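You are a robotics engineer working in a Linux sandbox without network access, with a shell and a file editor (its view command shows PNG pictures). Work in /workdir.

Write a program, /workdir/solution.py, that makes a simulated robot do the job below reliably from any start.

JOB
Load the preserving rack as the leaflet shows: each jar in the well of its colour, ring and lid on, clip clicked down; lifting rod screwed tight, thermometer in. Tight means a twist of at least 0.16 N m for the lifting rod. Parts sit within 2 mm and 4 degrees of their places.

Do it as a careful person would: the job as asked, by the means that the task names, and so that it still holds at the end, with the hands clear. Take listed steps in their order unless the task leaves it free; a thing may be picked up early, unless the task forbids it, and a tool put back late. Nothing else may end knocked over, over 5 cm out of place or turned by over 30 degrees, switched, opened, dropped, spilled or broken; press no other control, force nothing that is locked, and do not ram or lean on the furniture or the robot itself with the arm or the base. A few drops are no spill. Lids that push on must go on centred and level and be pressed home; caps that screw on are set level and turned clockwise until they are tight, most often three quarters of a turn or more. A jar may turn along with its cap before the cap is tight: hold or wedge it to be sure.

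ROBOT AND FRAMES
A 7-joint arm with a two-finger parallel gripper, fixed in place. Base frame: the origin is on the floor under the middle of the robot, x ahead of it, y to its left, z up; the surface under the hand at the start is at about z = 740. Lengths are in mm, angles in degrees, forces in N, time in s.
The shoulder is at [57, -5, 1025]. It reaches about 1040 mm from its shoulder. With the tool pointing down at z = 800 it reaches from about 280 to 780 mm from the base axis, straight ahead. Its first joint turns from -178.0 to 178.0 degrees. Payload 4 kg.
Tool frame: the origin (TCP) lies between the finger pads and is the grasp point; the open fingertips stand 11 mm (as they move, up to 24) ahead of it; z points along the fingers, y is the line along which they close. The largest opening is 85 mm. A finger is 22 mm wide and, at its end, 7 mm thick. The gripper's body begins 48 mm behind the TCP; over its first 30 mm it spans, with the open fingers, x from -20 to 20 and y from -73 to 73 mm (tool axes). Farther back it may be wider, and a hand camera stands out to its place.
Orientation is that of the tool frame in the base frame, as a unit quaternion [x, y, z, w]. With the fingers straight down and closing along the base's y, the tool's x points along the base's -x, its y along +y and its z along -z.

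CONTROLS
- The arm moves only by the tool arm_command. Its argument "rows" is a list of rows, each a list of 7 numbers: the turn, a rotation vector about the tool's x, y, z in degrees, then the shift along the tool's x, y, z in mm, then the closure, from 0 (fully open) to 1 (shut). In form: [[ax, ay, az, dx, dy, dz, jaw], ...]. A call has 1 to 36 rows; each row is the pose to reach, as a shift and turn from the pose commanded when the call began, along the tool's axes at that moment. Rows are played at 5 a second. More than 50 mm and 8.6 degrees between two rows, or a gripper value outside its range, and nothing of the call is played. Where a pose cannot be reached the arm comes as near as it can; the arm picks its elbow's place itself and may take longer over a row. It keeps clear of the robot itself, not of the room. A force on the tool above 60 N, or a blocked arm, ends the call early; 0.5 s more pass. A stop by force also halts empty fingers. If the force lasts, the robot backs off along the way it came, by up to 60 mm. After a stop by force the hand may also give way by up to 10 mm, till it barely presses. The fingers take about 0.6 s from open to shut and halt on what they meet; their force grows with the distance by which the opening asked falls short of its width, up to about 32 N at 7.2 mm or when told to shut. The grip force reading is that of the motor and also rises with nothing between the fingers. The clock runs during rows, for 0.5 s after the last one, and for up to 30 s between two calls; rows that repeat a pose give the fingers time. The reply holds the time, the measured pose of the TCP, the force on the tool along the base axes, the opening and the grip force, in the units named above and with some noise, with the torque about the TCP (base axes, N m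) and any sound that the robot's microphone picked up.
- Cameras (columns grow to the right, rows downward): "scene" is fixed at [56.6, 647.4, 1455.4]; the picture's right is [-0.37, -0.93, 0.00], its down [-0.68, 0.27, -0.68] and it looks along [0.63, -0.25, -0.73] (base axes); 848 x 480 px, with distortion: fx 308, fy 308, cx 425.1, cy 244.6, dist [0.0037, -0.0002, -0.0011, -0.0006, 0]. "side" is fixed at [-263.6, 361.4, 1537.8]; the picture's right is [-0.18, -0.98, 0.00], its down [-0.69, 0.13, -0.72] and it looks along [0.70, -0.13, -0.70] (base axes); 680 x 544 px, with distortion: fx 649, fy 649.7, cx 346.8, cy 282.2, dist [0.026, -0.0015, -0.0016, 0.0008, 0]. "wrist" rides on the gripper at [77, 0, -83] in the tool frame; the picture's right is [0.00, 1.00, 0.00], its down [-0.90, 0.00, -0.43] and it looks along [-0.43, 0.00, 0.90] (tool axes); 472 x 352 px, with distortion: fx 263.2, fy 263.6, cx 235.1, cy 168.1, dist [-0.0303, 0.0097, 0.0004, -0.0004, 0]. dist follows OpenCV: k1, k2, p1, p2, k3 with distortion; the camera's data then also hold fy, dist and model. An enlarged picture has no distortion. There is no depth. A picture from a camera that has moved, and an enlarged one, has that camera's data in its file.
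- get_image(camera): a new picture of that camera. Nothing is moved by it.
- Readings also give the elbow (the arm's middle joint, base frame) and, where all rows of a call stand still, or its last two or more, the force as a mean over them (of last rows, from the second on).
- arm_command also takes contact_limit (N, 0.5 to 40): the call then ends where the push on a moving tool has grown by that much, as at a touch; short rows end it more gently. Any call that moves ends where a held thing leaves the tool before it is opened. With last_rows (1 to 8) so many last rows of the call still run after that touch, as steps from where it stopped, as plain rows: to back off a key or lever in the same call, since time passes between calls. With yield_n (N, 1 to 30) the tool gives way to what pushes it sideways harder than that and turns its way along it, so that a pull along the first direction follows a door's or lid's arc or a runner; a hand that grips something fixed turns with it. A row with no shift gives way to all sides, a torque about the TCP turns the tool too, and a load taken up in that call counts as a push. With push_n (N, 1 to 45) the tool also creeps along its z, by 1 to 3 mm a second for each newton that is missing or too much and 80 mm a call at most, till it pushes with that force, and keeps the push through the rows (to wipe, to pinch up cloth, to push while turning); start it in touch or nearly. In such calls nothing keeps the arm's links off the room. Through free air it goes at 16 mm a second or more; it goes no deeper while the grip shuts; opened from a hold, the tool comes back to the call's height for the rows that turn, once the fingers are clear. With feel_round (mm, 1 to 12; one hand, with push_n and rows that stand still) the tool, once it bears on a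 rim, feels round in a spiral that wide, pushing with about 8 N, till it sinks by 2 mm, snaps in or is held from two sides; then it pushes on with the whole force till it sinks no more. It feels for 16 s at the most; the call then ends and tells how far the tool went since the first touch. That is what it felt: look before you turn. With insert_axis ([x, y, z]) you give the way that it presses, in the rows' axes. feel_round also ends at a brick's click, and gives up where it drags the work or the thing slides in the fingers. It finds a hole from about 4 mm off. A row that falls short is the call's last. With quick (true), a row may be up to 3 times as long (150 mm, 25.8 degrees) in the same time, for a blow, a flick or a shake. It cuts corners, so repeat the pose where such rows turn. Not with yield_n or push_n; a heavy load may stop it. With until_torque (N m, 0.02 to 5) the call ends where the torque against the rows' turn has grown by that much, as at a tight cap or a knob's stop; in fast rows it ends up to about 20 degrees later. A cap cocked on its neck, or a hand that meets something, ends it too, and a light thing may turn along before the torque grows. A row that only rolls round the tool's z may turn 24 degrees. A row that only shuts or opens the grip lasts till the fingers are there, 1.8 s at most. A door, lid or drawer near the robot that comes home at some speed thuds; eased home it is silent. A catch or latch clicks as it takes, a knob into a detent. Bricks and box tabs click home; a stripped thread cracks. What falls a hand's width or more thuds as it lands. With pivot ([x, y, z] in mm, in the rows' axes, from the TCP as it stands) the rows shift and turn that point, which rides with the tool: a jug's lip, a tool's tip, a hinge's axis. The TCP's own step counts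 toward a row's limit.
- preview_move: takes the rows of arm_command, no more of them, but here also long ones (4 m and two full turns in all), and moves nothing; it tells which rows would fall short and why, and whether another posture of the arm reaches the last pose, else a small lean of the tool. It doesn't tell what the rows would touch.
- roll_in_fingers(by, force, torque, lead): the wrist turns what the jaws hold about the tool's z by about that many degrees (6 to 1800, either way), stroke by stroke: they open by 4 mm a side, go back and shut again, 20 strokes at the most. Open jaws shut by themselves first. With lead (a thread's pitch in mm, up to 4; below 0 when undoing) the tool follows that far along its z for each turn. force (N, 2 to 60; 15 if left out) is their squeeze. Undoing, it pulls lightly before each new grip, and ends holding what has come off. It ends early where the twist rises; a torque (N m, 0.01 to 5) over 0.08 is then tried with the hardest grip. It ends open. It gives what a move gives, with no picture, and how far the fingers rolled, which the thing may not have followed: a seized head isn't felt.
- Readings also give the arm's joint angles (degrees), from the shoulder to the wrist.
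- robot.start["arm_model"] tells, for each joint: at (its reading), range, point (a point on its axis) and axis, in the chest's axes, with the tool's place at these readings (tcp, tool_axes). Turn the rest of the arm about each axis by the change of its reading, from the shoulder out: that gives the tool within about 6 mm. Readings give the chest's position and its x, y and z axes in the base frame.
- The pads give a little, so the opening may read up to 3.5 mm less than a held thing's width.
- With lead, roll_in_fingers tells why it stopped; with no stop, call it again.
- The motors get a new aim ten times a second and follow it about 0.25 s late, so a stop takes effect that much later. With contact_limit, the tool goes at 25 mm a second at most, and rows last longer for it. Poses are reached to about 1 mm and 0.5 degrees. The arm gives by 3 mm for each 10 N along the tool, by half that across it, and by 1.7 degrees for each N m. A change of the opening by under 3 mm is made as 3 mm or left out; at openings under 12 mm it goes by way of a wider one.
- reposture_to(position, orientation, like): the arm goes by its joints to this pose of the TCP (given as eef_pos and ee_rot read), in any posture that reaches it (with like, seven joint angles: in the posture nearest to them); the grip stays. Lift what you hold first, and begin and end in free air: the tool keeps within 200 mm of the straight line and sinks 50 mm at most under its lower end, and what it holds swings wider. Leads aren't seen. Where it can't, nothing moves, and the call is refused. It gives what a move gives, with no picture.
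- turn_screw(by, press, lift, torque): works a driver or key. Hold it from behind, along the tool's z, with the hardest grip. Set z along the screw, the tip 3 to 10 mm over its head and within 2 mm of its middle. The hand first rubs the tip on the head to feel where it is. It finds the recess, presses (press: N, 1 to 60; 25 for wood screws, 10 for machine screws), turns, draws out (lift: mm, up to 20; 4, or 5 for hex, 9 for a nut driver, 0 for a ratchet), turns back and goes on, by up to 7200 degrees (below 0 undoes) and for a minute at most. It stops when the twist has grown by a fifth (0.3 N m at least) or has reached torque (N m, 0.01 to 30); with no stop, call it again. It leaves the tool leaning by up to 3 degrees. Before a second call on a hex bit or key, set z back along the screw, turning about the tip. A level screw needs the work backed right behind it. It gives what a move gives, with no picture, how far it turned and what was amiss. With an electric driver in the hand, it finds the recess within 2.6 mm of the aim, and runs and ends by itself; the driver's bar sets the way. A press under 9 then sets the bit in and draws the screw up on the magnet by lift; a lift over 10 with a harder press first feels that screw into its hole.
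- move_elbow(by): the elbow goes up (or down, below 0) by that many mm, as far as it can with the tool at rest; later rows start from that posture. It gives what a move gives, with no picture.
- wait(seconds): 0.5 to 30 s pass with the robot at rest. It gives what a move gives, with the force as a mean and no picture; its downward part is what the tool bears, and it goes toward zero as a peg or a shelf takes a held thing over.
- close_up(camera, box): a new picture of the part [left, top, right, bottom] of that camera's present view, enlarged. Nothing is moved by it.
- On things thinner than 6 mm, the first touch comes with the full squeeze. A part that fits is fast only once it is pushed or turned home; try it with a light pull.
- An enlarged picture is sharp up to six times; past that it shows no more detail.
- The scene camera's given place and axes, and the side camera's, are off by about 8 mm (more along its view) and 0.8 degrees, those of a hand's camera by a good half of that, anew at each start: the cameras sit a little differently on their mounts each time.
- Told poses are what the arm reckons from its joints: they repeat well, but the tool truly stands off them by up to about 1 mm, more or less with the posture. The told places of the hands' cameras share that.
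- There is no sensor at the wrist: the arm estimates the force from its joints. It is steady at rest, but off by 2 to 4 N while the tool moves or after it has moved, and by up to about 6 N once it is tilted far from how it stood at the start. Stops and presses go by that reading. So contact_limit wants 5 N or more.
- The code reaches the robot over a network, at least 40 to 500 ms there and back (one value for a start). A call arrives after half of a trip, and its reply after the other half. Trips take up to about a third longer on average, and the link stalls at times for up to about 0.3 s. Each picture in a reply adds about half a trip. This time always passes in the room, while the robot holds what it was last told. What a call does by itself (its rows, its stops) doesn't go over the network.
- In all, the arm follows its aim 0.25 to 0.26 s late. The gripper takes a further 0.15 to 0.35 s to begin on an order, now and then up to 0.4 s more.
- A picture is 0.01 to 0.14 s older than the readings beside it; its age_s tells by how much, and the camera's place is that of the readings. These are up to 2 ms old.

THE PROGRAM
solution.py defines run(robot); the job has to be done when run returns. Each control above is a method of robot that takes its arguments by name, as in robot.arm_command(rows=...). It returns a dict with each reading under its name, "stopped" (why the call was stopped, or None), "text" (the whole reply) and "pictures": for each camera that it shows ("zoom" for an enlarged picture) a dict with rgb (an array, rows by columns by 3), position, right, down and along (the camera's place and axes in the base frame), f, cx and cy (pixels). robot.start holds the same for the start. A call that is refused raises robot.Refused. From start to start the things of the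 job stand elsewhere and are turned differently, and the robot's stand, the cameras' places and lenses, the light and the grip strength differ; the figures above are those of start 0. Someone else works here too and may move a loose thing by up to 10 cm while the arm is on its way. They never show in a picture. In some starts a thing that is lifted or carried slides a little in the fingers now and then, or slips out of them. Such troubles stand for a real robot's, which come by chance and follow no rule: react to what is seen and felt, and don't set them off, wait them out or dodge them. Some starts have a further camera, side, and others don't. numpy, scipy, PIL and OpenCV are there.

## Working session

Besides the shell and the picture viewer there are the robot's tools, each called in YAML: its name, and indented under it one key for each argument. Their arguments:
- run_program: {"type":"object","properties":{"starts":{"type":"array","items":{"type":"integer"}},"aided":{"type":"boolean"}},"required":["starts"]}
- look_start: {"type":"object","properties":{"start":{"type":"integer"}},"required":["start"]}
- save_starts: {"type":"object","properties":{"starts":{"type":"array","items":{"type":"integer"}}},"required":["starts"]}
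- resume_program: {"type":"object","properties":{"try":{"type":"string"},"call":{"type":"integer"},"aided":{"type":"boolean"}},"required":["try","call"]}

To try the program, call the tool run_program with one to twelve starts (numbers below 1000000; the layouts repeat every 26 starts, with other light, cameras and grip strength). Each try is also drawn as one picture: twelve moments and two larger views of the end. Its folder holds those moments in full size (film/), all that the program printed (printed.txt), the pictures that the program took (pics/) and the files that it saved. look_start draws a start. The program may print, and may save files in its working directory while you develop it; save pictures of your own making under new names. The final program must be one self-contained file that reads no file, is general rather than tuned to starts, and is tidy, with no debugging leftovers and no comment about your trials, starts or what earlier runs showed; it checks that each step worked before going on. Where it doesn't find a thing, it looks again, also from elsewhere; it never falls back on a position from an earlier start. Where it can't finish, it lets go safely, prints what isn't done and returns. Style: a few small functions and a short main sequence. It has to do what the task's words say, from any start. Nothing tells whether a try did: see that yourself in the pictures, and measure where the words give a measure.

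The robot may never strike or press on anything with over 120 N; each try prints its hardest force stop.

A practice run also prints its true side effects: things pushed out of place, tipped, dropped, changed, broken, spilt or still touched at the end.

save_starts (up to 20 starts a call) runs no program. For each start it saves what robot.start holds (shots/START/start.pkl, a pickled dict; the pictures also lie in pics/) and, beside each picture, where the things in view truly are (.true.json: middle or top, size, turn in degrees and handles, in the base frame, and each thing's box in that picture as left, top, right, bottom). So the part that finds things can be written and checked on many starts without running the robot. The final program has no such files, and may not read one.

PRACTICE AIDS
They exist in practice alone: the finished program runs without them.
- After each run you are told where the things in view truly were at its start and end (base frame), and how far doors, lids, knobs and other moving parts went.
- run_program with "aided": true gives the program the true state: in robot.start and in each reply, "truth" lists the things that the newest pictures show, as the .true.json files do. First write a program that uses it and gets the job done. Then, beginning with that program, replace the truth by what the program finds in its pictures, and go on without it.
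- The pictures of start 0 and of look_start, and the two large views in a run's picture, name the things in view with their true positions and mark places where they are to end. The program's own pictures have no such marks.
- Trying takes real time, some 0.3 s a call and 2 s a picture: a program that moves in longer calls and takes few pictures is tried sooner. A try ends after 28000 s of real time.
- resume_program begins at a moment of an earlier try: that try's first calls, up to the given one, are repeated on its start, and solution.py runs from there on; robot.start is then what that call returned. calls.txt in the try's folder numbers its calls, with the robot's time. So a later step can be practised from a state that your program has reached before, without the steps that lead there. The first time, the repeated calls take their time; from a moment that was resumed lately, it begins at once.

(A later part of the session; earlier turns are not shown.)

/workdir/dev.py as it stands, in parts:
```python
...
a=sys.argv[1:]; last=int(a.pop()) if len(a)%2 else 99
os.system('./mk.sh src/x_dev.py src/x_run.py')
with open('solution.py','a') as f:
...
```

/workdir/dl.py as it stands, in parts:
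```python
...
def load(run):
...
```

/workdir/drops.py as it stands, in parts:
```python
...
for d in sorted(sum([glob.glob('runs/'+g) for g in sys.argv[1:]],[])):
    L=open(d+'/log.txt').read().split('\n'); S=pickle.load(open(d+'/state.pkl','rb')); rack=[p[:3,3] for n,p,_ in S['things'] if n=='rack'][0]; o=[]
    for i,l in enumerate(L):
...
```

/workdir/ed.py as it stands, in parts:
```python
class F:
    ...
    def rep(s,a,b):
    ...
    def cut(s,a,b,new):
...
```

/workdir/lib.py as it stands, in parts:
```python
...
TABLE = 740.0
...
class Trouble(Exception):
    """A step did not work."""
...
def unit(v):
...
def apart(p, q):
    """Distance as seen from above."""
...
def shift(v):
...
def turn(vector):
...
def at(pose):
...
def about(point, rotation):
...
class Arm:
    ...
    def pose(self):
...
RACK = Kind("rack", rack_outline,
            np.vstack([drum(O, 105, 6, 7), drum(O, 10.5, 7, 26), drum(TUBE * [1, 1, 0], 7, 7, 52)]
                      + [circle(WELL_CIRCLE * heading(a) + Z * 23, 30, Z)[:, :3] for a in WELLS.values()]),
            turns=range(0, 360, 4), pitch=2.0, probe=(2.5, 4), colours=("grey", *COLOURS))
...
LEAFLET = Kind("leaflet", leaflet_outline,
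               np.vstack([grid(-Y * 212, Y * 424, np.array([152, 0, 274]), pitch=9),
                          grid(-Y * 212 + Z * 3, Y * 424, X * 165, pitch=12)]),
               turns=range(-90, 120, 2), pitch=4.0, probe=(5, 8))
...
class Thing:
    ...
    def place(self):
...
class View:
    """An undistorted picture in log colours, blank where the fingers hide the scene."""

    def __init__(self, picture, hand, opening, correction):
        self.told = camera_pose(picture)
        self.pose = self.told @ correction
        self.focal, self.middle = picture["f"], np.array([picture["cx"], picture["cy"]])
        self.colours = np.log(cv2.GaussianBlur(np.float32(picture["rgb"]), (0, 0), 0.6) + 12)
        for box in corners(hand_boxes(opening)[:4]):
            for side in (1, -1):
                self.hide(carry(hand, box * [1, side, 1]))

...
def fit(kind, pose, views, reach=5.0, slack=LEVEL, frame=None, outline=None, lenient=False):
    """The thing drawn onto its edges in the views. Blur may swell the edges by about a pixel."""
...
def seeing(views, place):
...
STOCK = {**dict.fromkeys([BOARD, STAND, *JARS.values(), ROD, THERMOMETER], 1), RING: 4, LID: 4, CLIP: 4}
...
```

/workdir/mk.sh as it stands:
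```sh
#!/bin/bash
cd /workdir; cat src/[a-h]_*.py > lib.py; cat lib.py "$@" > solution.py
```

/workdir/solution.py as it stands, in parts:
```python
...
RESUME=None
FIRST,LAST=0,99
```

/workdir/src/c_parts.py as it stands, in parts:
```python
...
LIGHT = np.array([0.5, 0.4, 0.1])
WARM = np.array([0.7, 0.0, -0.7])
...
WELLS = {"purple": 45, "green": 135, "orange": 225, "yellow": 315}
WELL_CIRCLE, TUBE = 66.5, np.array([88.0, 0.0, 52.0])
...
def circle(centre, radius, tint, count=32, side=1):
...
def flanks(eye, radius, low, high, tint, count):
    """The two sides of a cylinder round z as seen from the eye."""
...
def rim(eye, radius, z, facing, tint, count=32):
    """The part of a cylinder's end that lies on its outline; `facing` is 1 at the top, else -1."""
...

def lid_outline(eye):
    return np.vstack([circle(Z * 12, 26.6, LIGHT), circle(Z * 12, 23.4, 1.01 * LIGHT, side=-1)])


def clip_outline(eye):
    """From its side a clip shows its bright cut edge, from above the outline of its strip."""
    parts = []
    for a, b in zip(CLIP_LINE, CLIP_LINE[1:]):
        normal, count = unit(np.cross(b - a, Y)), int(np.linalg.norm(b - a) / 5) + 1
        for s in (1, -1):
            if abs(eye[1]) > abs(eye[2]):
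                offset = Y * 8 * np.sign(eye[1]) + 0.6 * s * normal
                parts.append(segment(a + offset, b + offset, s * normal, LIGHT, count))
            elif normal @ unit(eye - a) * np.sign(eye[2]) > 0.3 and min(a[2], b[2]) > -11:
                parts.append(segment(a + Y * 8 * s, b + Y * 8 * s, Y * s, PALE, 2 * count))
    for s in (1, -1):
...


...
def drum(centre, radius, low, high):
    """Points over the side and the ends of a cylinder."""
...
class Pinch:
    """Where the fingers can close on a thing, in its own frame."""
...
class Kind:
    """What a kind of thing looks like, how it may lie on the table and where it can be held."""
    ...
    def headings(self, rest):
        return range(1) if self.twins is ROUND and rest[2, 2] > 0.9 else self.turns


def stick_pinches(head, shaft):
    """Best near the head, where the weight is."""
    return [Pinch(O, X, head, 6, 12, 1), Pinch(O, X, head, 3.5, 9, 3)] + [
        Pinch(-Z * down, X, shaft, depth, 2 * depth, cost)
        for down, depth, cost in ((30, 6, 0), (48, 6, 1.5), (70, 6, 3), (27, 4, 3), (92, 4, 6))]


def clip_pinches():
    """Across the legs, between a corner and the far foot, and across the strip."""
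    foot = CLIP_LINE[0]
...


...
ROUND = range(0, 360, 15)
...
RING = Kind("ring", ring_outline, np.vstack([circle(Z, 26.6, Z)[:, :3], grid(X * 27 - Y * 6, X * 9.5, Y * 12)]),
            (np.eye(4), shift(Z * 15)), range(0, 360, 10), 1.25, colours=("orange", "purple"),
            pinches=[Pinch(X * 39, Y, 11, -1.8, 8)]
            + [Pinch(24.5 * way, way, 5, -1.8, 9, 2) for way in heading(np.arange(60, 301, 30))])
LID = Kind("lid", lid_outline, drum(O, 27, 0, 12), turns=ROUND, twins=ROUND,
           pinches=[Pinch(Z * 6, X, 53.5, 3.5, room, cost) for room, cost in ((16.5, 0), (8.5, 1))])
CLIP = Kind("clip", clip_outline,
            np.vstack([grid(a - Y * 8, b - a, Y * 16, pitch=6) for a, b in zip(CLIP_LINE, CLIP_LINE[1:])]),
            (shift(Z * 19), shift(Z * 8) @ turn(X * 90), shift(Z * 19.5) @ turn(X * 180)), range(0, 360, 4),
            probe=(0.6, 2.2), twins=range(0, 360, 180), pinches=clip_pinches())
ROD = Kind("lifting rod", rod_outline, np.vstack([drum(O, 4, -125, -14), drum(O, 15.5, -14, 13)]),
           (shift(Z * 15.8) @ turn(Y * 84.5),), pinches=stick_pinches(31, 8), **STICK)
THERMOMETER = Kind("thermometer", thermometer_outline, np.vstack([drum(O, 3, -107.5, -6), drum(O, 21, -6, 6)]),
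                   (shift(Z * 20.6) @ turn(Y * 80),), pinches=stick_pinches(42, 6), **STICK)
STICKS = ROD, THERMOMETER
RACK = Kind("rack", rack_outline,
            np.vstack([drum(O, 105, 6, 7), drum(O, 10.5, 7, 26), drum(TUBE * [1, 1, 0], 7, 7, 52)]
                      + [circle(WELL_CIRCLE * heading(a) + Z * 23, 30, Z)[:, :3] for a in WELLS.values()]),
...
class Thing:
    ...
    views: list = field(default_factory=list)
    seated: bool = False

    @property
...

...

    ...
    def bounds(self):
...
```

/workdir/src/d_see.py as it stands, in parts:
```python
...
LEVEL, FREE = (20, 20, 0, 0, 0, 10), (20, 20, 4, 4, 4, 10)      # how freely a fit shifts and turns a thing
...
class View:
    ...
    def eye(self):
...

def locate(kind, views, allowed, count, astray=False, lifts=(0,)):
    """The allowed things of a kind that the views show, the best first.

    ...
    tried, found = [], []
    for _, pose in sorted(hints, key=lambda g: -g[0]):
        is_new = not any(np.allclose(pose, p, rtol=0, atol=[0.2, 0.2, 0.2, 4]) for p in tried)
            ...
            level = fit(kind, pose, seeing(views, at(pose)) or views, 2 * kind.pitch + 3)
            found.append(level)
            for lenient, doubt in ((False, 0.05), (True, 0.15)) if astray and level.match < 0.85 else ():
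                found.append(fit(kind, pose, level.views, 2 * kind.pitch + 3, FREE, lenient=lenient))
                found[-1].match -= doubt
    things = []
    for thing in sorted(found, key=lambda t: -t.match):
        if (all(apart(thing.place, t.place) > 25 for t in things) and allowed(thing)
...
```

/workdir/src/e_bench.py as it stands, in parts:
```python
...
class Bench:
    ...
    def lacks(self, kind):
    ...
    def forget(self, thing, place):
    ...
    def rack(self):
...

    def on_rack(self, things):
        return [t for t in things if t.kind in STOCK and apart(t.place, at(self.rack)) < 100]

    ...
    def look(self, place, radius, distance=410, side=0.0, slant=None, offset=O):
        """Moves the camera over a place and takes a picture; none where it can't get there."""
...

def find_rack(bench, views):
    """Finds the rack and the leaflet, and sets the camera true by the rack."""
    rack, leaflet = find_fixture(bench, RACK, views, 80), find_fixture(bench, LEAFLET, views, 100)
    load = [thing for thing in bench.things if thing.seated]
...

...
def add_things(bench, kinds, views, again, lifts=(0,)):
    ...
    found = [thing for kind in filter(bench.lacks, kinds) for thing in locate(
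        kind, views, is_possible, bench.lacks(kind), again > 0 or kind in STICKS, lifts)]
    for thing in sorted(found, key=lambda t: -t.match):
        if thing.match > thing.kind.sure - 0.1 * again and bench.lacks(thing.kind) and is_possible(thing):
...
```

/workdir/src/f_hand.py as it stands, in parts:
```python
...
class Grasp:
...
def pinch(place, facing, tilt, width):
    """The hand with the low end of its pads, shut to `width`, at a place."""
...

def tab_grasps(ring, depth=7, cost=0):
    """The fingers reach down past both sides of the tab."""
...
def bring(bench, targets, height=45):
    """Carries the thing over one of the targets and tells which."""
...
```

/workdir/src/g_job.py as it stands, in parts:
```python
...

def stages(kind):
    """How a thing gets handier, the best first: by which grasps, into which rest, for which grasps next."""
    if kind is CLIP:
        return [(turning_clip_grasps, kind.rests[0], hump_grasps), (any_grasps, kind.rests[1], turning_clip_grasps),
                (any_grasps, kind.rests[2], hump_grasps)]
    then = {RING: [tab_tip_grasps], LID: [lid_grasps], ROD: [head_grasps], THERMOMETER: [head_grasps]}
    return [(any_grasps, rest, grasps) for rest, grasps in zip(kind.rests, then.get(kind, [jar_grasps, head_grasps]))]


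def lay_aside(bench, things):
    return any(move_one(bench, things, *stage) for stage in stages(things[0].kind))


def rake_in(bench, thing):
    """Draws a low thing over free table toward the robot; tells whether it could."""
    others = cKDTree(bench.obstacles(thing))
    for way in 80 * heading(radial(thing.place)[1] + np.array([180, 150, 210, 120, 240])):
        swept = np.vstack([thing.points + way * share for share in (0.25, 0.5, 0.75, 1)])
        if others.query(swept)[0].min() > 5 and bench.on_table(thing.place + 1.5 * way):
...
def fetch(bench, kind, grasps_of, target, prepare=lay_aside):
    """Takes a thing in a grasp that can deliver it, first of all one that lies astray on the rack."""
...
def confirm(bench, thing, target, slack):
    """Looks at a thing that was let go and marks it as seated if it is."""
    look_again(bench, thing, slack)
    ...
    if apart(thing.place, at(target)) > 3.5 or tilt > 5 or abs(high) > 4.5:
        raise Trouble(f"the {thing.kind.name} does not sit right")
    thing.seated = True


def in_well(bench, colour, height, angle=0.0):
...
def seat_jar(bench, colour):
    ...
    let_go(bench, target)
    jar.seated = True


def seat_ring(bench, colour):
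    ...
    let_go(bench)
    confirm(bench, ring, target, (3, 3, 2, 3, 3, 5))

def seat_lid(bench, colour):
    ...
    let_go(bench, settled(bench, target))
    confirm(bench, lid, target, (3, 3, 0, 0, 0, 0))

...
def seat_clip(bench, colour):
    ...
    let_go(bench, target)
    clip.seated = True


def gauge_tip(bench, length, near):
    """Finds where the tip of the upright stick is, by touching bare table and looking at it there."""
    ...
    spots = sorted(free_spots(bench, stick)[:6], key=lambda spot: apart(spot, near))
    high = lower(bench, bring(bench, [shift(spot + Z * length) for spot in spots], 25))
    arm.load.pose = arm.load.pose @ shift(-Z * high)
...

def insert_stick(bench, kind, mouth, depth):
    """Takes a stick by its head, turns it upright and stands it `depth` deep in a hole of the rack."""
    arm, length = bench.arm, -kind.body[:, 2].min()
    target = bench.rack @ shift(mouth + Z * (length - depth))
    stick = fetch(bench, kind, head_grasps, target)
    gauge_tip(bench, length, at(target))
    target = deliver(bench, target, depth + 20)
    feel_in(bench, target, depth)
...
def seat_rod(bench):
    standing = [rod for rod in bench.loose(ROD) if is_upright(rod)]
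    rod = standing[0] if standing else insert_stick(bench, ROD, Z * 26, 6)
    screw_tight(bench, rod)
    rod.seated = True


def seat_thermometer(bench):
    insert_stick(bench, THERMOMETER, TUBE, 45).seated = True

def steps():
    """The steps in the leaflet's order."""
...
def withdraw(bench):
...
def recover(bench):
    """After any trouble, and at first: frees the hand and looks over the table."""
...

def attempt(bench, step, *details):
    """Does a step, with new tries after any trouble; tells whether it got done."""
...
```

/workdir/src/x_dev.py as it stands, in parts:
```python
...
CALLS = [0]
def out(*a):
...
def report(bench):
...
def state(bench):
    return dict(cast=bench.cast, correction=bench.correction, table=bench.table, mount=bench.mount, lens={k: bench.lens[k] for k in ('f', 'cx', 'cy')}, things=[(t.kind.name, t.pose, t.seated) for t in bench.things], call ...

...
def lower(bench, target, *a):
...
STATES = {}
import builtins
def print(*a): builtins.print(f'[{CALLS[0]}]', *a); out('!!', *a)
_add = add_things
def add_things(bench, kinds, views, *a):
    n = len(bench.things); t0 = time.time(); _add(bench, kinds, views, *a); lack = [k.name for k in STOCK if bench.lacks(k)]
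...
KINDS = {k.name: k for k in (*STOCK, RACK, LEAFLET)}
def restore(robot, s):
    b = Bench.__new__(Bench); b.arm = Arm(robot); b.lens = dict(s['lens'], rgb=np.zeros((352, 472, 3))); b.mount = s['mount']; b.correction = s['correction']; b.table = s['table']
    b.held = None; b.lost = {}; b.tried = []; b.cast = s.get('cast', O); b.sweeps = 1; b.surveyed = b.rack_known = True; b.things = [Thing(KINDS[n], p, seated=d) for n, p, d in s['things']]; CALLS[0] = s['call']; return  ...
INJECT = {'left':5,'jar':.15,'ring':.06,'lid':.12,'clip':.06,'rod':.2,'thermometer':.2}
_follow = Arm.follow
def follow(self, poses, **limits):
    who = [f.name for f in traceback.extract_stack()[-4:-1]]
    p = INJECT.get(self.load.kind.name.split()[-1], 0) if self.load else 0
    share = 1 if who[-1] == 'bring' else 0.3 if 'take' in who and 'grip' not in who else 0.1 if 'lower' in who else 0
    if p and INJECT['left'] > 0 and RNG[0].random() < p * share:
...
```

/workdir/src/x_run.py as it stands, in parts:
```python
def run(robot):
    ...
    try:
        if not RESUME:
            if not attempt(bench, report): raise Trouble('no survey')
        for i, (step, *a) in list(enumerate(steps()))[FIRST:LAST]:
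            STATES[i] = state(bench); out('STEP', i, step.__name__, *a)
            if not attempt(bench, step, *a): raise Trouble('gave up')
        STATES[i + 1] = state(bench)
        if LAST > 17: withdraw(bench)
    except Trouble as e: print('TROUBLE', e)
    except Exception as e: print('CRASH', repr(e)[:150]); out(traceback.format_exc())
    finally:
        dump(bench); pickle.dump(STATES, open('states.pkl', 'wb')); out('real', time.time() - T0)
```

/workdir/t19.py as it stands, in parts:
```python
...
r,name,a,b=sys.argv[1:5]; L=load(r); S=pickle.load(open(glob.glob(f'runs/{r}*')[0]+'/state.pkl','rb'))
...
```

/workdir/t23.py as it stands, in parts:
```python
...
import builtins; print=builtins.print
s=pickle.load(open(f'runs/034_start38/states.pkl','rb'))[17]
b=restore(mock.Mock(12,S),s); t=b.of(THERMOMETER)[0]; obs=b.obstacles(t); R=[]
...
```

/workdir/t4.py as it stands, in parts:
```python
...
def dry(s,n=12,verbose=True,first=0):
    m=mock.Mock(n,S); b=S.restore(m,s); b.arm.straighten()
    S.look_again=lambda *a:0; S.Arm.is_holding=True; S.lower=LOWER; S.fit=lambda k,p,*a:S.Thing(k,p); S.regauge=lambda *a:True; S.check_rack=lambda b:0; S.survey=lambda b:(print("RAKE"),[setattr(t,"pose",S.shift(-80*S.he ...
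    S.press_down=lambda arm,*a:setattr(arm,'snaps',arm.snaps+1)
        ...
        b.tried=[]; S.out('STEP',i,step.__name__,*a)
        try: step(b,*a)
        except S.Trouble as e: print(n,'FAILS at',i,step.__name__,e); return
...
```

```bash
cd /workdir; ./mk.sh; cat > t24.py <<'E'
"matches of seated, uncovered things in later sweeps"
import sys,re,collections; from vz import *; from dl import *
K={k.name:k for k in (*STOCK,RACK,LEAFLET)}
for d in sorted(glob.glob('runs/034*')):
    r=d[5:]; L=load(r); SS=pickle.load(open(d+'/states.pkl','rb')); log=open(d+'/log.txt').read().split('\n'); o=[]
    for l in log:
        if ' found 0 ' in l:
            c=int(l[1:l.index(']')]); k=max([i for i in SS if SS[i]['call']<c],default=None)
            if k is None or c>1700: continue
            S=SS[k]; T=[Thing(K[n],p) for n,p,s in S['things'] if s]
            Zs=[z for z in L if c-72<z['call']<=c and z['name']=='look']; V=[View(z,z['tool'],z['width'],S['correction']) for z in Zs]
            for v in V: v.colours-=S['cast']
            for t in T:
                if not any(apart(u.place,t.place)<20 and u.place[2]>t.place[2] for u in T):
                    f=fit(t.kind,t.pose,seeing(V,t.place),3); o.append((t.kind.name[:4],round(f.match*100)))
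    D=collections.defaultdict(list)
    for n,m in o: D[n].append(m)
    print(r,'; '.join(f'{n} {sorted(m)[:5]}' for n,m in D.items()),flush=True)
E
python t24.py
```

```text
034_start37 clip [25, 26, 28, 32, 33]; ring [38, 51, 51, 53]Traceback (most recent call last):
  File "/workdir/t24.py", line 15, in <module>
    f=fit(t.kind,t.pose,seeing(V,t.place),3); o.append((t.kind.name[:4],round(f.match*100)))
  File "/workdir/lib.py", line 700, in fit
    points, normals, offsets, plain, pixel, groups = map(np.concatenate, zip(*found))
    ^^^^^^^^^^^^^^^^^^^^^^^^^^^^^^^^^^^^^^^^^^^^^^
ValueError: not enough values to unpack (expected 6, got 0)
```

```bash
cd /workdir; sed -i 's/if not any(apart(u.place/if seeing(V,t.place) and not any(apart(u.place/' t24.py; python t24.py
```

```text
034_start37 clip [25, 26, 28, 32, 33]; ring [38, 51, 51, 53]
034_start38 clip [25, 26, 26, 28, 29]; yell [41]; ring [36, 38, 39, 41, 55]
034_start39 oran [31]; gree [49, 54]; purp [42, 46]; yell [51]; ring [39]; clip [49, 49, 68, 73]; lift [28]
034_start40 purp [45, 53, 55, 56, 64]; oran [41]; gree [48, 48, 61]; yell [46, 54]; ring [40, 43, 44, 45, 46]; clip [33, 35, 36, 39, 58]
034_start41 gree [55, 59]; purp [28, 34]; ring [32, 38, 45, 57, 72]; clip [46, 52, 61, 64]
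034_start42 gree [39, 46, 51]; purp [38, 43, 49]; clip [25, 29, 29, 34]; ring [33, 39, 39, 42, 43]
034_start43 yell [50, 52]; gree [53, 56]; ring [33, 39, 39, 44, 53]; purp [39, 44]; clip [22, 30, 31, 37, 38]
034_start44 clip [25, 26, 26, 26, 27]; ring [25, 32, 73]; lift [28]
034_start45 gree [64]; oran [41]; purp [36]; clip [32, 33, 33, 38]; ring [3, 5, 7, 7, 8]
034_start46 clip [26, 26, 32, 35, 54]; ring [43, 44, 45, 45, 52]
034_start47 purp [34, 36, 38, 40, 41]; gree [57, 59]; yell [40, 43, 53, 55]; oran [42]; clip [28, 34, 35]; ring [82, 88, 89]
034_start48 gree [40, 42, 45, 48, 54]; purp [36, 38, 43, 43, 49]; clip [27, 27, 27, 28, 28]; yell [48, 50, 52, 63]; ring [0, 68, 84]
```

```bash
cd /workdir; cp -r src src_v34; python - <<'E'
from ed import *
F('c_parts.py').cut("def lid_outline","def clip_outline",'''def lid_outline(eye):
    """From above a lid shows its bright rim, from below and from the side only its faint glass."""
    if eye[2] > 0.25 * np.linalg.norm(eye):
        return np.vstack([circle(Z * 12, 26.6, LIGHT), circle(Z * 12, 23.4, 1.01 * LIGHT, side=-1)])
    sides = [flanks(eye, 27, 0, 12, WARM, 4)] if np.hypot(*eye[:2]) > abs(eye[2]) else []
    return np.vstack([rim(eye, 27, 12, 1, WARM), rim(eye, 27, 0, -1, WARM), *sides])


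''').rep("""and rest[2, 2] > 0.9 else self.turns
""","""and abs(rest[2, 2]) > 0.9 else self.turns

    def doubt(self, pose):
        \"\"\"Much else looks like a lid that doesn't show its rim.\"\"\"
        return 0.32 * (self is LID and pose[2, 2] < 0.7)
""").rep("""LID = Kind("lid", lid_outline, drum(O, 27, 0, 12), turns=ROUND, twins=ROUND,
""","""LID = Kind("lid", lid_outline, drum(O, 27, 0, 12),
           (np.eye(4), shift(Z * 27) @ turn(Y * 90), shift(Z * 12) @ turn(Y * 180)), ROUND, twins=ROUND,
""").cut("def stick_pinches","def clip_pinches",'''def stick_pinches(head, shaft):
    """Best near the head, where the weight is; at need over the corners of the head."""
    return ([Pinch(O, X, head, 6, 12, 1), Pinch(O, X, head, 3.5, 9, 3)]
            + [Pinch(O, unit(X + Z * skew), head + 1, 5, 13, 6) for skew in (0.3, -0.3)]
            + [Pinch(-Z * down, X, shaft, depth, 2 * depth, cost)
               for down, depth, cost in ((30, 6, 0), (48, 6, 1.5), (70, 6, 3), (27, 4, 3), (92, 4, 6))])


''').rep("STICKS = ROD, THERMOMETER\n","STICKS = ROD, THERMOMETER\nHOLES = {ROD: (Z * 26, 6), THERMOMETER: (TUBE, 45)}          # a stick's hole in the rack: mouth and depth\n"
).rep("    seated: bool = False\n","    seated: tuple = ()                  # the step by which it came onto the rack\n")
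F('d_see.py').rep("def locate(kind, views, allowed, count, astray=False, lifts=(0,)):","def locate(kind, views, allowed, count, astray=False, lifts=(0,), likely=()):"
).rep("""    for _, pose in sorted(hints, key=lambda g: -g[0]):""","""    for pose in [*likely, *(pose for _, pose in sorted(hints, key=lambda g: 100 * kind.doubt(g[1]) - g[0]))]:"""
).rep("""            found.append(level)
            for lenient, doubt in ((False, 0.05), (True, 0.15)) if astray and level.match < 0.85 else ():
                found.append(fit(kind, pose, level.views, 2 * kind.pitch + 3, FREE, lenient=lenient))
                found[-1].match -= doubt
""","""            found.append(level)
            for lenient, doubt in ((False, 0.05), (True, 0.15)) if astray and level.match < 0.85 else ():
                found.append(fit(kind, pose, level.views, 2 * kind.pitch + 3, FREE, lenient=lenient))
                found[-1].match -= doubt + kind.doubt(pose)
            level.match -= kind.doubt(pose)
""")
F('e_bench.py').rep("""    def on_rack(self, things):""","""    def in_hole(self, stick):
        mouth, depth = HOLES[stick]
        return self.rack @ shift(mouth - Z * (depth + stick.body[:, 2].min()))

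    def on_rack(self, things):""").rep("""        kind, views, is_possible, bench.lacks(kind), again > 0 or kind in STICKS, lifts)]
""","""        kind, views, is_possible, bench.lacks(kind), again > 0 or kind in STICKS, lifts,
        [bench.in_hole(kind)] if kind in STICKS else [])]
""").rep("def add_things(",'''def check_load(bench):
    """Sees whether the rings and lids that nothing holds down are still on their jars."""
    load = [thing for thing in bench.things if thing.seated]
    for thing in load:
        top = max((t for t in load if apart(t.place, thing.place) < 20), key=lambda t: t.place[2])
        views = bench.look(thing.place, 45, 250) if thing is top and thing.kind in (RING, LID) else []
        if views and fit(thing.kind, thing.pose, views).match < 0.2:
            bench.forget(thing, thing.place)


def add_things(''').rep("""        find_rack(bench, views)
""","""        find_rack(bench, views)
    check_load(bench)
""")
F('f_hand.py').rep("def tab_grasps(",'''def turning_lid_grasps(_):
    """Aslant from either face, so that the same hand holds a lid lying flat and standing on its edge."""
    return [Grasp(about(Z * 6, turn(X * flip)) @ pinch(Z * 1.5, facing, 45, 54), 70, 53.5, 3)
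            for flip in (0, 180) for facing in ROUND]


def tab_grasps(''')
F('g_job.py').cut("def stages","def lay_aside",'''def stages(kind):
    """How a thing gets handier, the best first: by which grasps, into which rest, for which grasps next."""
    if kind is CLIP:
        ways = ((turning_clip_grasps, 0, hump_grasps), (any_grasps, 1, turning_clip_grasps),
                (any_grasps, 2, hump_grasps))
    elif kind is LID:
        ways = ((any_grasps, 0, lid_grasps), (turning_lid_grasps, 0, lid_grasps),
                (turning_lid_grasps, 1, turning_lid_grasps), (any_grasps, 2, turning_lid_grasps))
    elif kind is RING:
        ways = [(any_grasps, 0, tab_tip_grasps)]
    elif kind in STICKS:
        ways = [(any_grasps, 0, head_grasps)]
    else:
        ways = (any_grasps, 0, jar_grasps), (any_grasps, 1, head_grasps)
    return [(grasps, kind.rests[rest], next_grasps) for grasps, rest, next_grasps in ways]


''').rep("""Looks at a thing that was let go and marks it as seated if it is.""","""Looks whether a thing that was let go sits right."""
).rep("""does not sit right")
    thing.seated = True
""","""does not sit right")
    return thing
""").rep("    jar.seated = True\n","    return jar\n").rep("    confirm(bench, ring,","    return confirm(bench, ring,").rep("    confirm(bench, lid,","    return confirm(bench, lid,"
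).rep("    clip.seated = True\n","    return clip\n").rep("    rod.seated = True\n","    return rod\n"
).rep('''def insert_stick(bench, kind, mouth, depth):
    """Takes a stick by its head, turns it upright and stands it `depth` deep in a hole of the rack."""
    arm, length = bench.arm, -kind.body[:, 2].min()
    target = bench.rack @ shift(mouth + Z * (length - depth))
    stick = fetch(bench, kind, head_grasps, target)
    gauge_tip(bench, length, at(target))
''','''def insert_stick(bench, kind):
    """Takes a stick by its head, turns it upright and stands it in its hole."""
    arm, target, depth = bench.arm, bench.in_hole(kind), HOLES[kind][1]
    stick = fetch(bench, kind, head_grasps, target)
    gauge_tip(bench, at(target))
''').rep("def gauge_tip(bench, length, near):","def gauge_tip(bench, near):").rep("""    high = lower(bench, bring(bench, [shift(spot + Z * length) for spot in spots], 25))""","""    high = lower(bench, bring(bench, [shift(spot - Z * stick.bounds[0, 2]) for spot in spots], 25))"""
).rep("insert_stick(bench, ROD, Z * 26, 6)","insert_stick(bench, ROD)").rep("    insert_stick(bench, THERMOMETER, TUBE, 45).seated = True","    return insert_stick(bench, THERMOMETER)"
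).cut("def attempt(",None,'''def undone(bench):
    return [step for step in steps() if all(thing.seated != step for thing in bench.things)]


def advance(bench):
    """Does the first step that is not done, with new tries after any trouble; tells whether it could."""
    bench.tried = []
    for _ in range(10):
        try:
            recover(bench)
            seat, *details = undone(bench)[0]
            seat(bench, *details).seated = (seat, *details)
            return True
        except (Trouble, bench.arm.robot.Refused) as trouble:
            print(f"Trouble: {trouble}")
            bench.surveyed &= isinstance(trouble, Misfit)
    return False
''')
F('x_dev.py').rep("(t.kind.name, t.pose, t.seated)","(t.kind.name, t.pose, bool(t.seated))").rep("CALLS[0] = s['call']; return b","""CALLS[0] = s['call']
    for t in b.things:
        if t.seated:
            c = min(WELLS, key=lambda c: apart(at(in_well(b, c, 0)), t.place)); f = {RING: seat_ring, LID: seat_lid, CLIP: seat_clip, ROD: seat_rod, THERMOMETER: seat_thermometer}.get(t.kind, seat_jar)
            t.seated = (f,) if t.kind in STICKS else (f, c)
    for name, x, y in s.get('lost', []): b.lost[KINDS[name]] = np.array([x, y, TABLE]); b.surveyed = False
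    return b""").rep("def print(*a): builtins.print(f'[{CALLS[0]}]', *a); out('!!', *a)","""SAID = []
class Enough(Exception): pass
def print(*a):
    builtins.print(f'[{CALLS[0]}]', *a); out('!!', *a); SAID.append(a[0])
    if SAID[-3:] == [a[0]] * 3 and 'was found' in a[0]: raise Enough""").rep("INJECT = {'left':5,'jar':.15,'ring':.06,'lid':.12,'clip':.06,'rod':.2,'thermometer':.2}","INJECT = {}")
F('x_run.py').cut("        if not RESUME:","    except Trouble as e","""        if not RESUME:
            try: recover(bench)
            except Trouble as e: print('first survey', e)
            report(bench)
        while undone(bench):
            i = steps().index(undone(bench)[0]); STATES[i] = state(bench)
            if i >= LAST: break
            out('STEP', i, undone(bench)[0][0].__name__, *undone(bench)[0][1:])
            if not advance(bench): raise Trouble('gave up')
        else: STATES[18] = state(bench); withdraw(bench)
""").rep("    except Trouble as e: print('TROUBLE', e)","    except (Trouble, Enough) as e: print('TROUBLE', e)")
E
sed -i "s/S.confirm=lambda b,t,\*a:setattr(t,'seated',True)/S.confirm=lambda b,t,*a:t/; s/try: step(b,\*a)/try: step(b,*a).seated=(step,*a)/" t4.py
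sed -i "s/^        f.write(f\"import base64/        s['lost']=eval(os.environ.get('LOST','[]')); f.write(f\"import base64/" dev.py
python dev.py; ./smoke.sh; python t4.py 032_start24; python t4.py -v 034_start38:17 | head -5; ./mk.sh; python t19.py 034_start45 lid 548 562 580,213;  cp tmp/m.png tmp/m1.png; sed -i 's/lambda p:depth_in(S\[.table.\],p)>0,STOCK\[kind\],True,(0,) if near is None else (0,9,20,40,68))/lambda t:depth_in(S["table"],t.place)>0 and t.points[:,2].min()>735,STOCK[kind],True,(0,) if near is None else (0,9,20,40,68),[[p for n,p,_ in S["things"] if n=="rack"][0]@shift(Z*145)] if kind is ROD else [])/' t19.py
```

```text
[3] CRASH KeyError('smoke ok')
24 ok 377
STEP 17 seat_thermometer
approach thermometer polar [896.  10. 780.  -7. -36. -29.] open 56 cost 8.3 t 1
  lower [610.  10. 780. -30.   9. -72.] err [ 0. -0. -6.] [ 0. -0. -0.]
approach thermometer polar [605.   9. 768.  45.   1.  91.] open 58 cost 0.0 t 1
  lower [625.  20. 856. -20. -29. 145.] err [-0.  0. -6.] [ 0.  0. -0.]Traceback (most recent call last):
  File "/workdir/t19.py", line 9, in <module>
    t=time.time(); f=locate(kind,V,lambda p:depth_in(S['table'],p)>0,STOCK[kind],True,(0,) if near is None else (0,9,20,40,68)); print(len(V),'views',round(time.time()-t),'s')
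                     ~~~~~~^^^^^^^^^^^^^^^^^^^^^^^^^^^^^^^^^^^^^^^^^^^^^^^^^^^^^^^^^^^^^^^^^^^^^^^^^^^^^^^^^^^^^^^^^^^^^^^^^^^^
  File "/workdir/lib.py", line 820, in locate
    if len(tried) < 10 * (count + len(rests)) and is_new and allowed(Thing(kind, pose)):
                                                             ~~~~~~~^^^^^^^^^^^^^^^^^^^
  File "/workdir/t19.py", line 9, in <lambda>
    t=time.time(); f=locate(kind,V,lambda p:depth_in(S['table'],p)>0,STOCK[kind],True,(0,) if near is None else (0,9,20,40,68)); print(len(V),'views',round(time.time()-t),'s')
                                            ~~~~~~~~^^^^^^^^^^^^^^
  File "/workdir/lib.py", line 803, in depth_in
    return cv2.pointPolygonTest(outline, (float(place[0]), float(place[1])), True)
                                                ~~~~~^^^
TypeError: 'Thing' object is not subscriptable
```

```bash
cd /workdir; wc -l src/*.py; cat mk.sh; cat dev.py; cat smoke.sh
```

```text
   90 src/a_base.py
  236 src/b_arm.py
  268 src/c_parts.py
  239 src/d_see.py
  205 src/e_bench.py
  371 src/f_hand.py
  282 src/g_job.py
   44 src/x_collect.py
  111 src/x_dev.py
   18 src/x_run.py
    7 src/x_survey.py
   14 src/x_t.py
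 1885 total
#!/bin/bash
cd /workdir; cat src/[a-h]_*.py > lib.py; cat lib.py "$@" > solution.py
"dev.py [RUN STEP] [LAST]: builds solution.py for a whole try or for a resume"
import sys,os,pickle,glob,base64,zlib
a=sys.argv[1:]; last=int(a.pop()) if len(a)%2 else 99
os.system('./mk.sh src/x_dev.py src/x_run.py')
with open('solution.py','a') as f:
    if a:
        d=glob.glob(f'runs/{a[0]}*')[0]; s=pickle.load(open(d+'/states.pkl','rb'))[int(a[1])]
        s['lost']=eval(os.environ.get('LOST','[]')); f.write(f"import base64\nRESUME=pickle.loads(base64.b64decode({base64.b64encode(pickle.dumps(s))}))\nFIRST,LAST={a[1]},{last}\n"); print('resume',os.path.basename(d),'call',s['call'])
    else: f.write(f'RESUME=None\nFIRST,LAST=0,{last}\n')
#!/bin/bash
mkdir -p /workdir/tmp/sm; cd /workdir/tmp/sm; rm -f log.txt; PYTHONPATH=/workdir:$PYTHONPATH python - <<'P'
import solution as S,mock,pickle
S.RESUME=pickle.load(open('/workdir/tmp/s12.pkl','rb')); S.FIRST,S.LAST=0,1
class M(mock.Mock):
    def close_up(s,**k): raise KeyError('smoke ok')
S.run(M(12,S))
P
```

```bash
cd /workdir; cat src/a_base.py src/b_arm.py
```

```text
"""Loads the preserving rack: jars, rings, lids, clips, lifting rod and thermometer.

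Lengths are in mm and angles in degrees. A pose is a 4 x 4 matrix in the base frame.
"""
import itertools
from dataclasses import dataclass, field

import cv2
import numpy as np
from scipy.spatial import cKDTree
from scipy.spatial.transform import Rotation

TABLE = 740.0
X, Y, Z = np.eye(3)


class Trouble(Exception):
    """A step did not work."""


class Misfit(Trouble):
    """A planned move won't do after all; nothing has been touched."""


# ---------------------------------------------------------------- geometry

def unit(v):
    return v / np.maximum(np.linalg.norm(v, axis=-1, keepdims=True), 1e-9)


def heading(angle):
    a = np.radians(angle)
    return np.stack([np.cos(a), np.sin(a), 0 * a], -1)


def bearing(v):
    return np.degrees(np.arctan2(v[1], v[0]))


def wrap(angle, period=360):
    return (angle + period / 2) % period - period / 2


def between(u, v):
    return np.degrees(np.arccos(np.clip(unit(u) @ unit(v), -1, 1)))


def apart(p, q):
    """Distance as seen from above."""
    return np.linalg.norm((p - q)[..., :2], axis=-1)


def shift(v):
    pose = np.eye(4)
    pose[:3, 3] = v
    return pose


def turn(vector):
    pose = np.eye(4)
    pose[:3, :3] = Rotation.from_rotvec(np.array(vector, float), degrees=True).as_matrix()
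    return pose


def turn_of(pose):
    return Rotation.from_matrix(pose[:3, :3]).as_rotvec(degrees=True)


def swing(u, v):
    """The least turn that takes direction u to direction v."""
    return turn(unit(np.cross(u, v)) * between(u, v))


def at(pose):
    return pose[:3, 3]


def carry(pose, points):
    return np.asarray(points, float) @ pose[:3, :3].T + at(pose)


def flat(place, angle=0.0):
    return shift(place) @ turn(Z * angle)


def about(point, rotation):
    return shift(point) @ rotation @ shift(-point)


inverse = np.linalg.inv


# ---------------------------------------------------------------- the arm

SHOULDER = np.array([60.0, 0.0, 1025.0])
UPPER_ARM, FOREARM, HAND = 420.8, 314.4, 309.5
WIDE = 85.0
DOWN = turn(X * 180)


def tool(place, facing, tilt=0.0):
    """The hand pointing down, its camera toward `facing`, its fingers tilted that way."""
    return flat(place, facing) @ turn(-Y * tilt) @ DOWN


def radial(place):
    """Distance and bearing of a place from the shoulder."""
    return apart(place, SHOULDER), bearing(place - SHOULDER)


def polar(distance, angle, height):
    return SHOULDER * [1, 1, 0] + distance * heading(angle) + Z * height


def wrist_angles(pose):
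    """Joints 4 to 7 with the elbow up, or None where the pose is out of reach."""
    wrist = at(pose) - HAND * pose[:3, 2] - SHOULDER
    cosine = (wrist @ wrist - UPPER_ARM ** 2 - FOREARM ** 2) / (2 * UPPER_ARM * FOREARM)
    if not -0.79 < cosine < 0.975:
        return None
    elbow = np.arccos(cosine)
    pitch = (np.arctan2(np.hypot(*wrist[:2]), wrist[2]) + elbow
             - np.arctan2(FOREARM * np.sin(elbow), UPPER_ARM + FOREARM * cosine))
    forearm = turn(Z * bearing(wrist)) @ turn(Y * np.degrees(pitch))
    m = forearm[:3, :3].T @ pose[:3, :3] @ np.diag([-1, -1, 1])
    q5, q6 = -bearing(m[:, 2]), between(m[:, 2], Z)
    q7 = -bearing(m[2] * [-1, 1, 1])
    if abs(q5) > 115:
        q5, q6, q7 = wrap(q5 + 180), -q6, wrap(q7 + 180)
    return (np.degrees(elbow), q5, q6, q7) if abs(q6) < 110 else None


def strain(pose):
    """How awkward a pose is for the arm: 0 is easy, infinite is out of reach."""
    angles = wrist_angles(pose)
    if angles is None:
        return np.inf
    q4, q5, q6, q7 = angles
    excess = [(28 - q4) / 12, (q4 - 130) / 15, (abs(q5) - 75) / 30, min(25 - q6, 40) / 15,
              (q6 - 95) / 15, (abs(q7) - 125) / 25]
    return np.maximum(excess, 0).sum() + abs(q7) / 400


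def fingertip(opening):
    """How far the fingertips stand ahead of the TCP."""
    return np.sqrt(57 ** 2 - max(opening / 2 - 6.3, 0) ** 2) - 32.8


def hand_boxes(opening):
    """Low and high corners of boxes round the half of the hand with y > 0, pads first."""
    t, h = fingertip(opening), opening / 2
    return np.array([
        [(-11, h, t - 6), (11, h + 7.5, t)], [(-11, h, t - 24), (11, h + 14, t - 6)],
        [(-14, h, t - 38), (14, h + 22, t - 24)], [(-20, h, t - 62), (20, h + 34, t - 38)],
        [(-20, 0, -105), (20, max(h + 34, 66), min(t - 62, -48))], [(-38, 0, -145), (38, 42, -82)],
        [(-46, 0, -360), (46, 46, -145)], [(-56, 0, -124), (-30, 18, -85)],
        [(38, 0, -130), (98, 16, -84)], [(30, 0, -169), (77, 46, -142)]], float)


def corners(boxes):
    picks = np.array(list(itertools.product((0, 1), repeat=3)))
    return boxes[:, picks, [0, 1, 2]]


def box_gap(points, boxes):
    gaps = np.maximum(boxes[:, 0] - points[:, None], points[:, None] - boxes[:, 1]).max(2)
    return gaps.min(initial=100.0)


def hand_gap(pose, opening, obstacles):
    """Room between the hand and the nearest of the obstacle points."""
    local = carry(inverse(pose), obstacles)
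    local[:, 1] = abs(local[:, 1])
    near = (abs(local[:, 0]) < 130) & (local[:, 1] < 110) & (local[:, 2] < 60)
    return box_gap(local[near], hand_boxes(opening))


def hand_bottom(pose, opening):
    points = corners(hand_boxes(opening)).reshape(-1, 3)
    return carry(pose, np.vstack([points, points * [1, -1, 1]]))[:, 2].min()


def to_polar(pose, roll_hint):
    """Distance, bearing, height, the fingers' lean and their roll, as seen from the shoulder."""
    distance, angle = radial(at(pose))
    local = turn(-Z * angle) @ pose
    lean = swing(-Z, local[:3, 2])
    roll = bearing((inverse(lean) @ local)[:3, 0])
    return np.array([distance, angle, pose[2, 3], *turn_of(lean)[:2],
                     roll_hint + wrap(roll - roll_hint)])


def from_polar(c):
    return flat(polar(*c[:3]), c[1]) @ turn([c[3], c[4], 0]) @ turn(Z * c[5]) @ DOWN


def sampled(waypoints, pace):
    """Poses along polar waypoints, at most `pace` times a row's limits apart."""
    poses = []
    for a, b in zip(waypoints, waypoints[1:]):
        d = abs(b - a)
        length = np.linalg.norm([d[0], np.radians(d[1]) * max(a[0], b[0]), d[2]])
        angle = np.hypot(np.hypot(d[3], d[4]), max(d[1], abs(b[1] - a[1] + b[5] - a[5])))
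        count = int(np.ceil(max(length / 45, angle / 7.2) / pace - 0.01))
        poses += [from_polar(a + (b - a) * (i + 1) / count) for i in range(count)]
    return poses or [from_polar(waypoints[-1])]


def routes(a, b, pace):
    """Ways between two polar poses, from the most direct to the highest."""
    for level in TABLE + np.array([0, 130, 170, 220, 270, 330]):
        raised = [np.r_[c[:2], max(c[2], level), c[3:]] for c in (a, b)]
        drawn_in = [np.r_[min(c[0], 540), c[1:3], 0, 0, c[5]] for c in raised]
        for via in (raised, [raised[0], *drawn_in, raised[1]], drawn_in):
            yield sampled([a, *via, b], pace)


class Arm:
    """Moves the hand and keeps the latest readings."""

    def __init__(self, robot):
        self.robot = robot
        self.reading = robot.start
        self.opening = min(robot.start["width"], WIDE)
        self.load = None
        self.snaps = 0

    @property
    def pose(self):
        rotation = Rotation.from_quat(self.reading["ee_rot"]).as_rotvec(degrees=True)
        return shift(self.reading["eef_pos"]) @ turn(rotation)

    @property
    def width(self):
        return self.reading["width"]

    @property
    def is_holding(self):
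        return self.width > self.opening + 0.7

    def call(self, control, **arguments):
        self.reading = {**self.reading, **getattr(self.robot, control)(**arguments)}
        self.snaps += "snap" in self.reading["text"]
        return self.reading

    def rows(self, start, poses):
        rows, last = [], np.zeros(3)
        for step in (inverse(start) @ pose for pose in poses):
            short = turn_of(step)
            last = min(short, short - 360 * unit(short), key=lambda v: np.linalg.norm(v - last))
            rows.append([*last.tolist(), *at(step).tolist(), 1 - self.opening / WIDE])
        return rows

    def follow(self, poses, **limits):
        """Plays the poses; tells whether something stopped the arm."""
        start = self.pose
        for i in range(0, len(poses), 36):
            if self.call("arm_command", rows=self.rows(start, poses[i:i + 36]), **limits)["stopped"]:
                return True
            start = poses[i:i + 36][-1]
        return False

    def line(self, goal, step=20.0, **limits):
        start = self.pose
        change = inverse(start) @ goal
        count = int(max(np.linalg.norm(at(change)) / step, np.linalg.norm(turn_of(change)) / 6)) + 1
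        return self.follow([start @ shift(at(change) * s) @ turn(turn_of(change) * s)
                            for s in np.arange(1, count + 1) / count], **limits)

    def nudge(self, way, **limits):
        return self.line(shift(way) @ self.pose, **limits)

    def grip(self, opening):
        self.opening = float(np.clip(opening, 0, WIDE))
        self.follow([self.pose] * 4)

    def can_follow(self, poses):
        picks = np.unique(np.linspace(0, len(poses) - 1, 36).round().astype(int))
        rows = self.rows(self.pose, [poses[i] for i in picks])
        try:
            return "would fall short" not in self.robot.preview_move(rows=rows)["text"]
        except self.robot.Refused:
            return False

    def room(self, pose, obstacles):
        """Room round the hand and its load at a pose."""
        opening = max(self.opening, self.width)
        gap = min(hand_gap(pose, opening, obstacles), hand_bottom(pose, opening) - TABLE)
        if self.load:
            held, box = pose @ self.load.pose, self.load.bounds[None]
            gap = min(gap, box_gap(carry(inverse(held), obstacles), box),
                      carry(held, corners(box)[0])[:, 2].min() - TABLE)
        return gap

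    def plan(self, goal, obstacles, then=()):
        """A free path to the goal from which the poses in `then` can be reached, or None."""
        if wrist_angles(goal) is None:
            return None
        margin = min(22, self.room(self.pose, obstacles) - 2, self.room(goal, obstacles) - 2)

        def is_free(path):
            return all(map(wrist_angles, path[3:])) and all(self.room(p, obstacles) > margin for p in path)

        start, roll = to_polar(self.pose, self.reading["joint angles"][6]), wrist_angles(goal)[3]
        for roll in [r for r in (roll, roll - 360, roll + 360) if abs(r) < 200]:
            paths = filter(is_free, routes(start, to_polar(goal, roll), 0.7 if self.load else 1))
            for path in itertools.islice(paths, 4):
                if self.can_follow([*path, *then]):
                    return path
        return None

    def straighten(self):
        """Brings the arm into its plain, elbow-up posture, high over the table."""
        angle = np.clip(radial(at(self.pose))[1], -80, 80)
        goal = tool(polar(450, angle, TABLE + 290), angle)
        q4, _, q6, _ = wrist_angles(goal)
        self.call("reposture_to", position=at(goal).tolist(),
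                  orientation=Rotation.from_matrix(goal[:3, :3]).as_quat().tolist(),
                  like=[float(q) for q in (angle, 180 - q4 - q6, 0, q4, 0, q6, 0)])

    def travel(self, goal, obstacles, then=()):
        path = self.plan(goal, obstacles, then)
        if path is None:
            raise Misfit("no free way for the arm")
        if self.follow(path):
            raise Trouble("the arm was stopped on its way")
```

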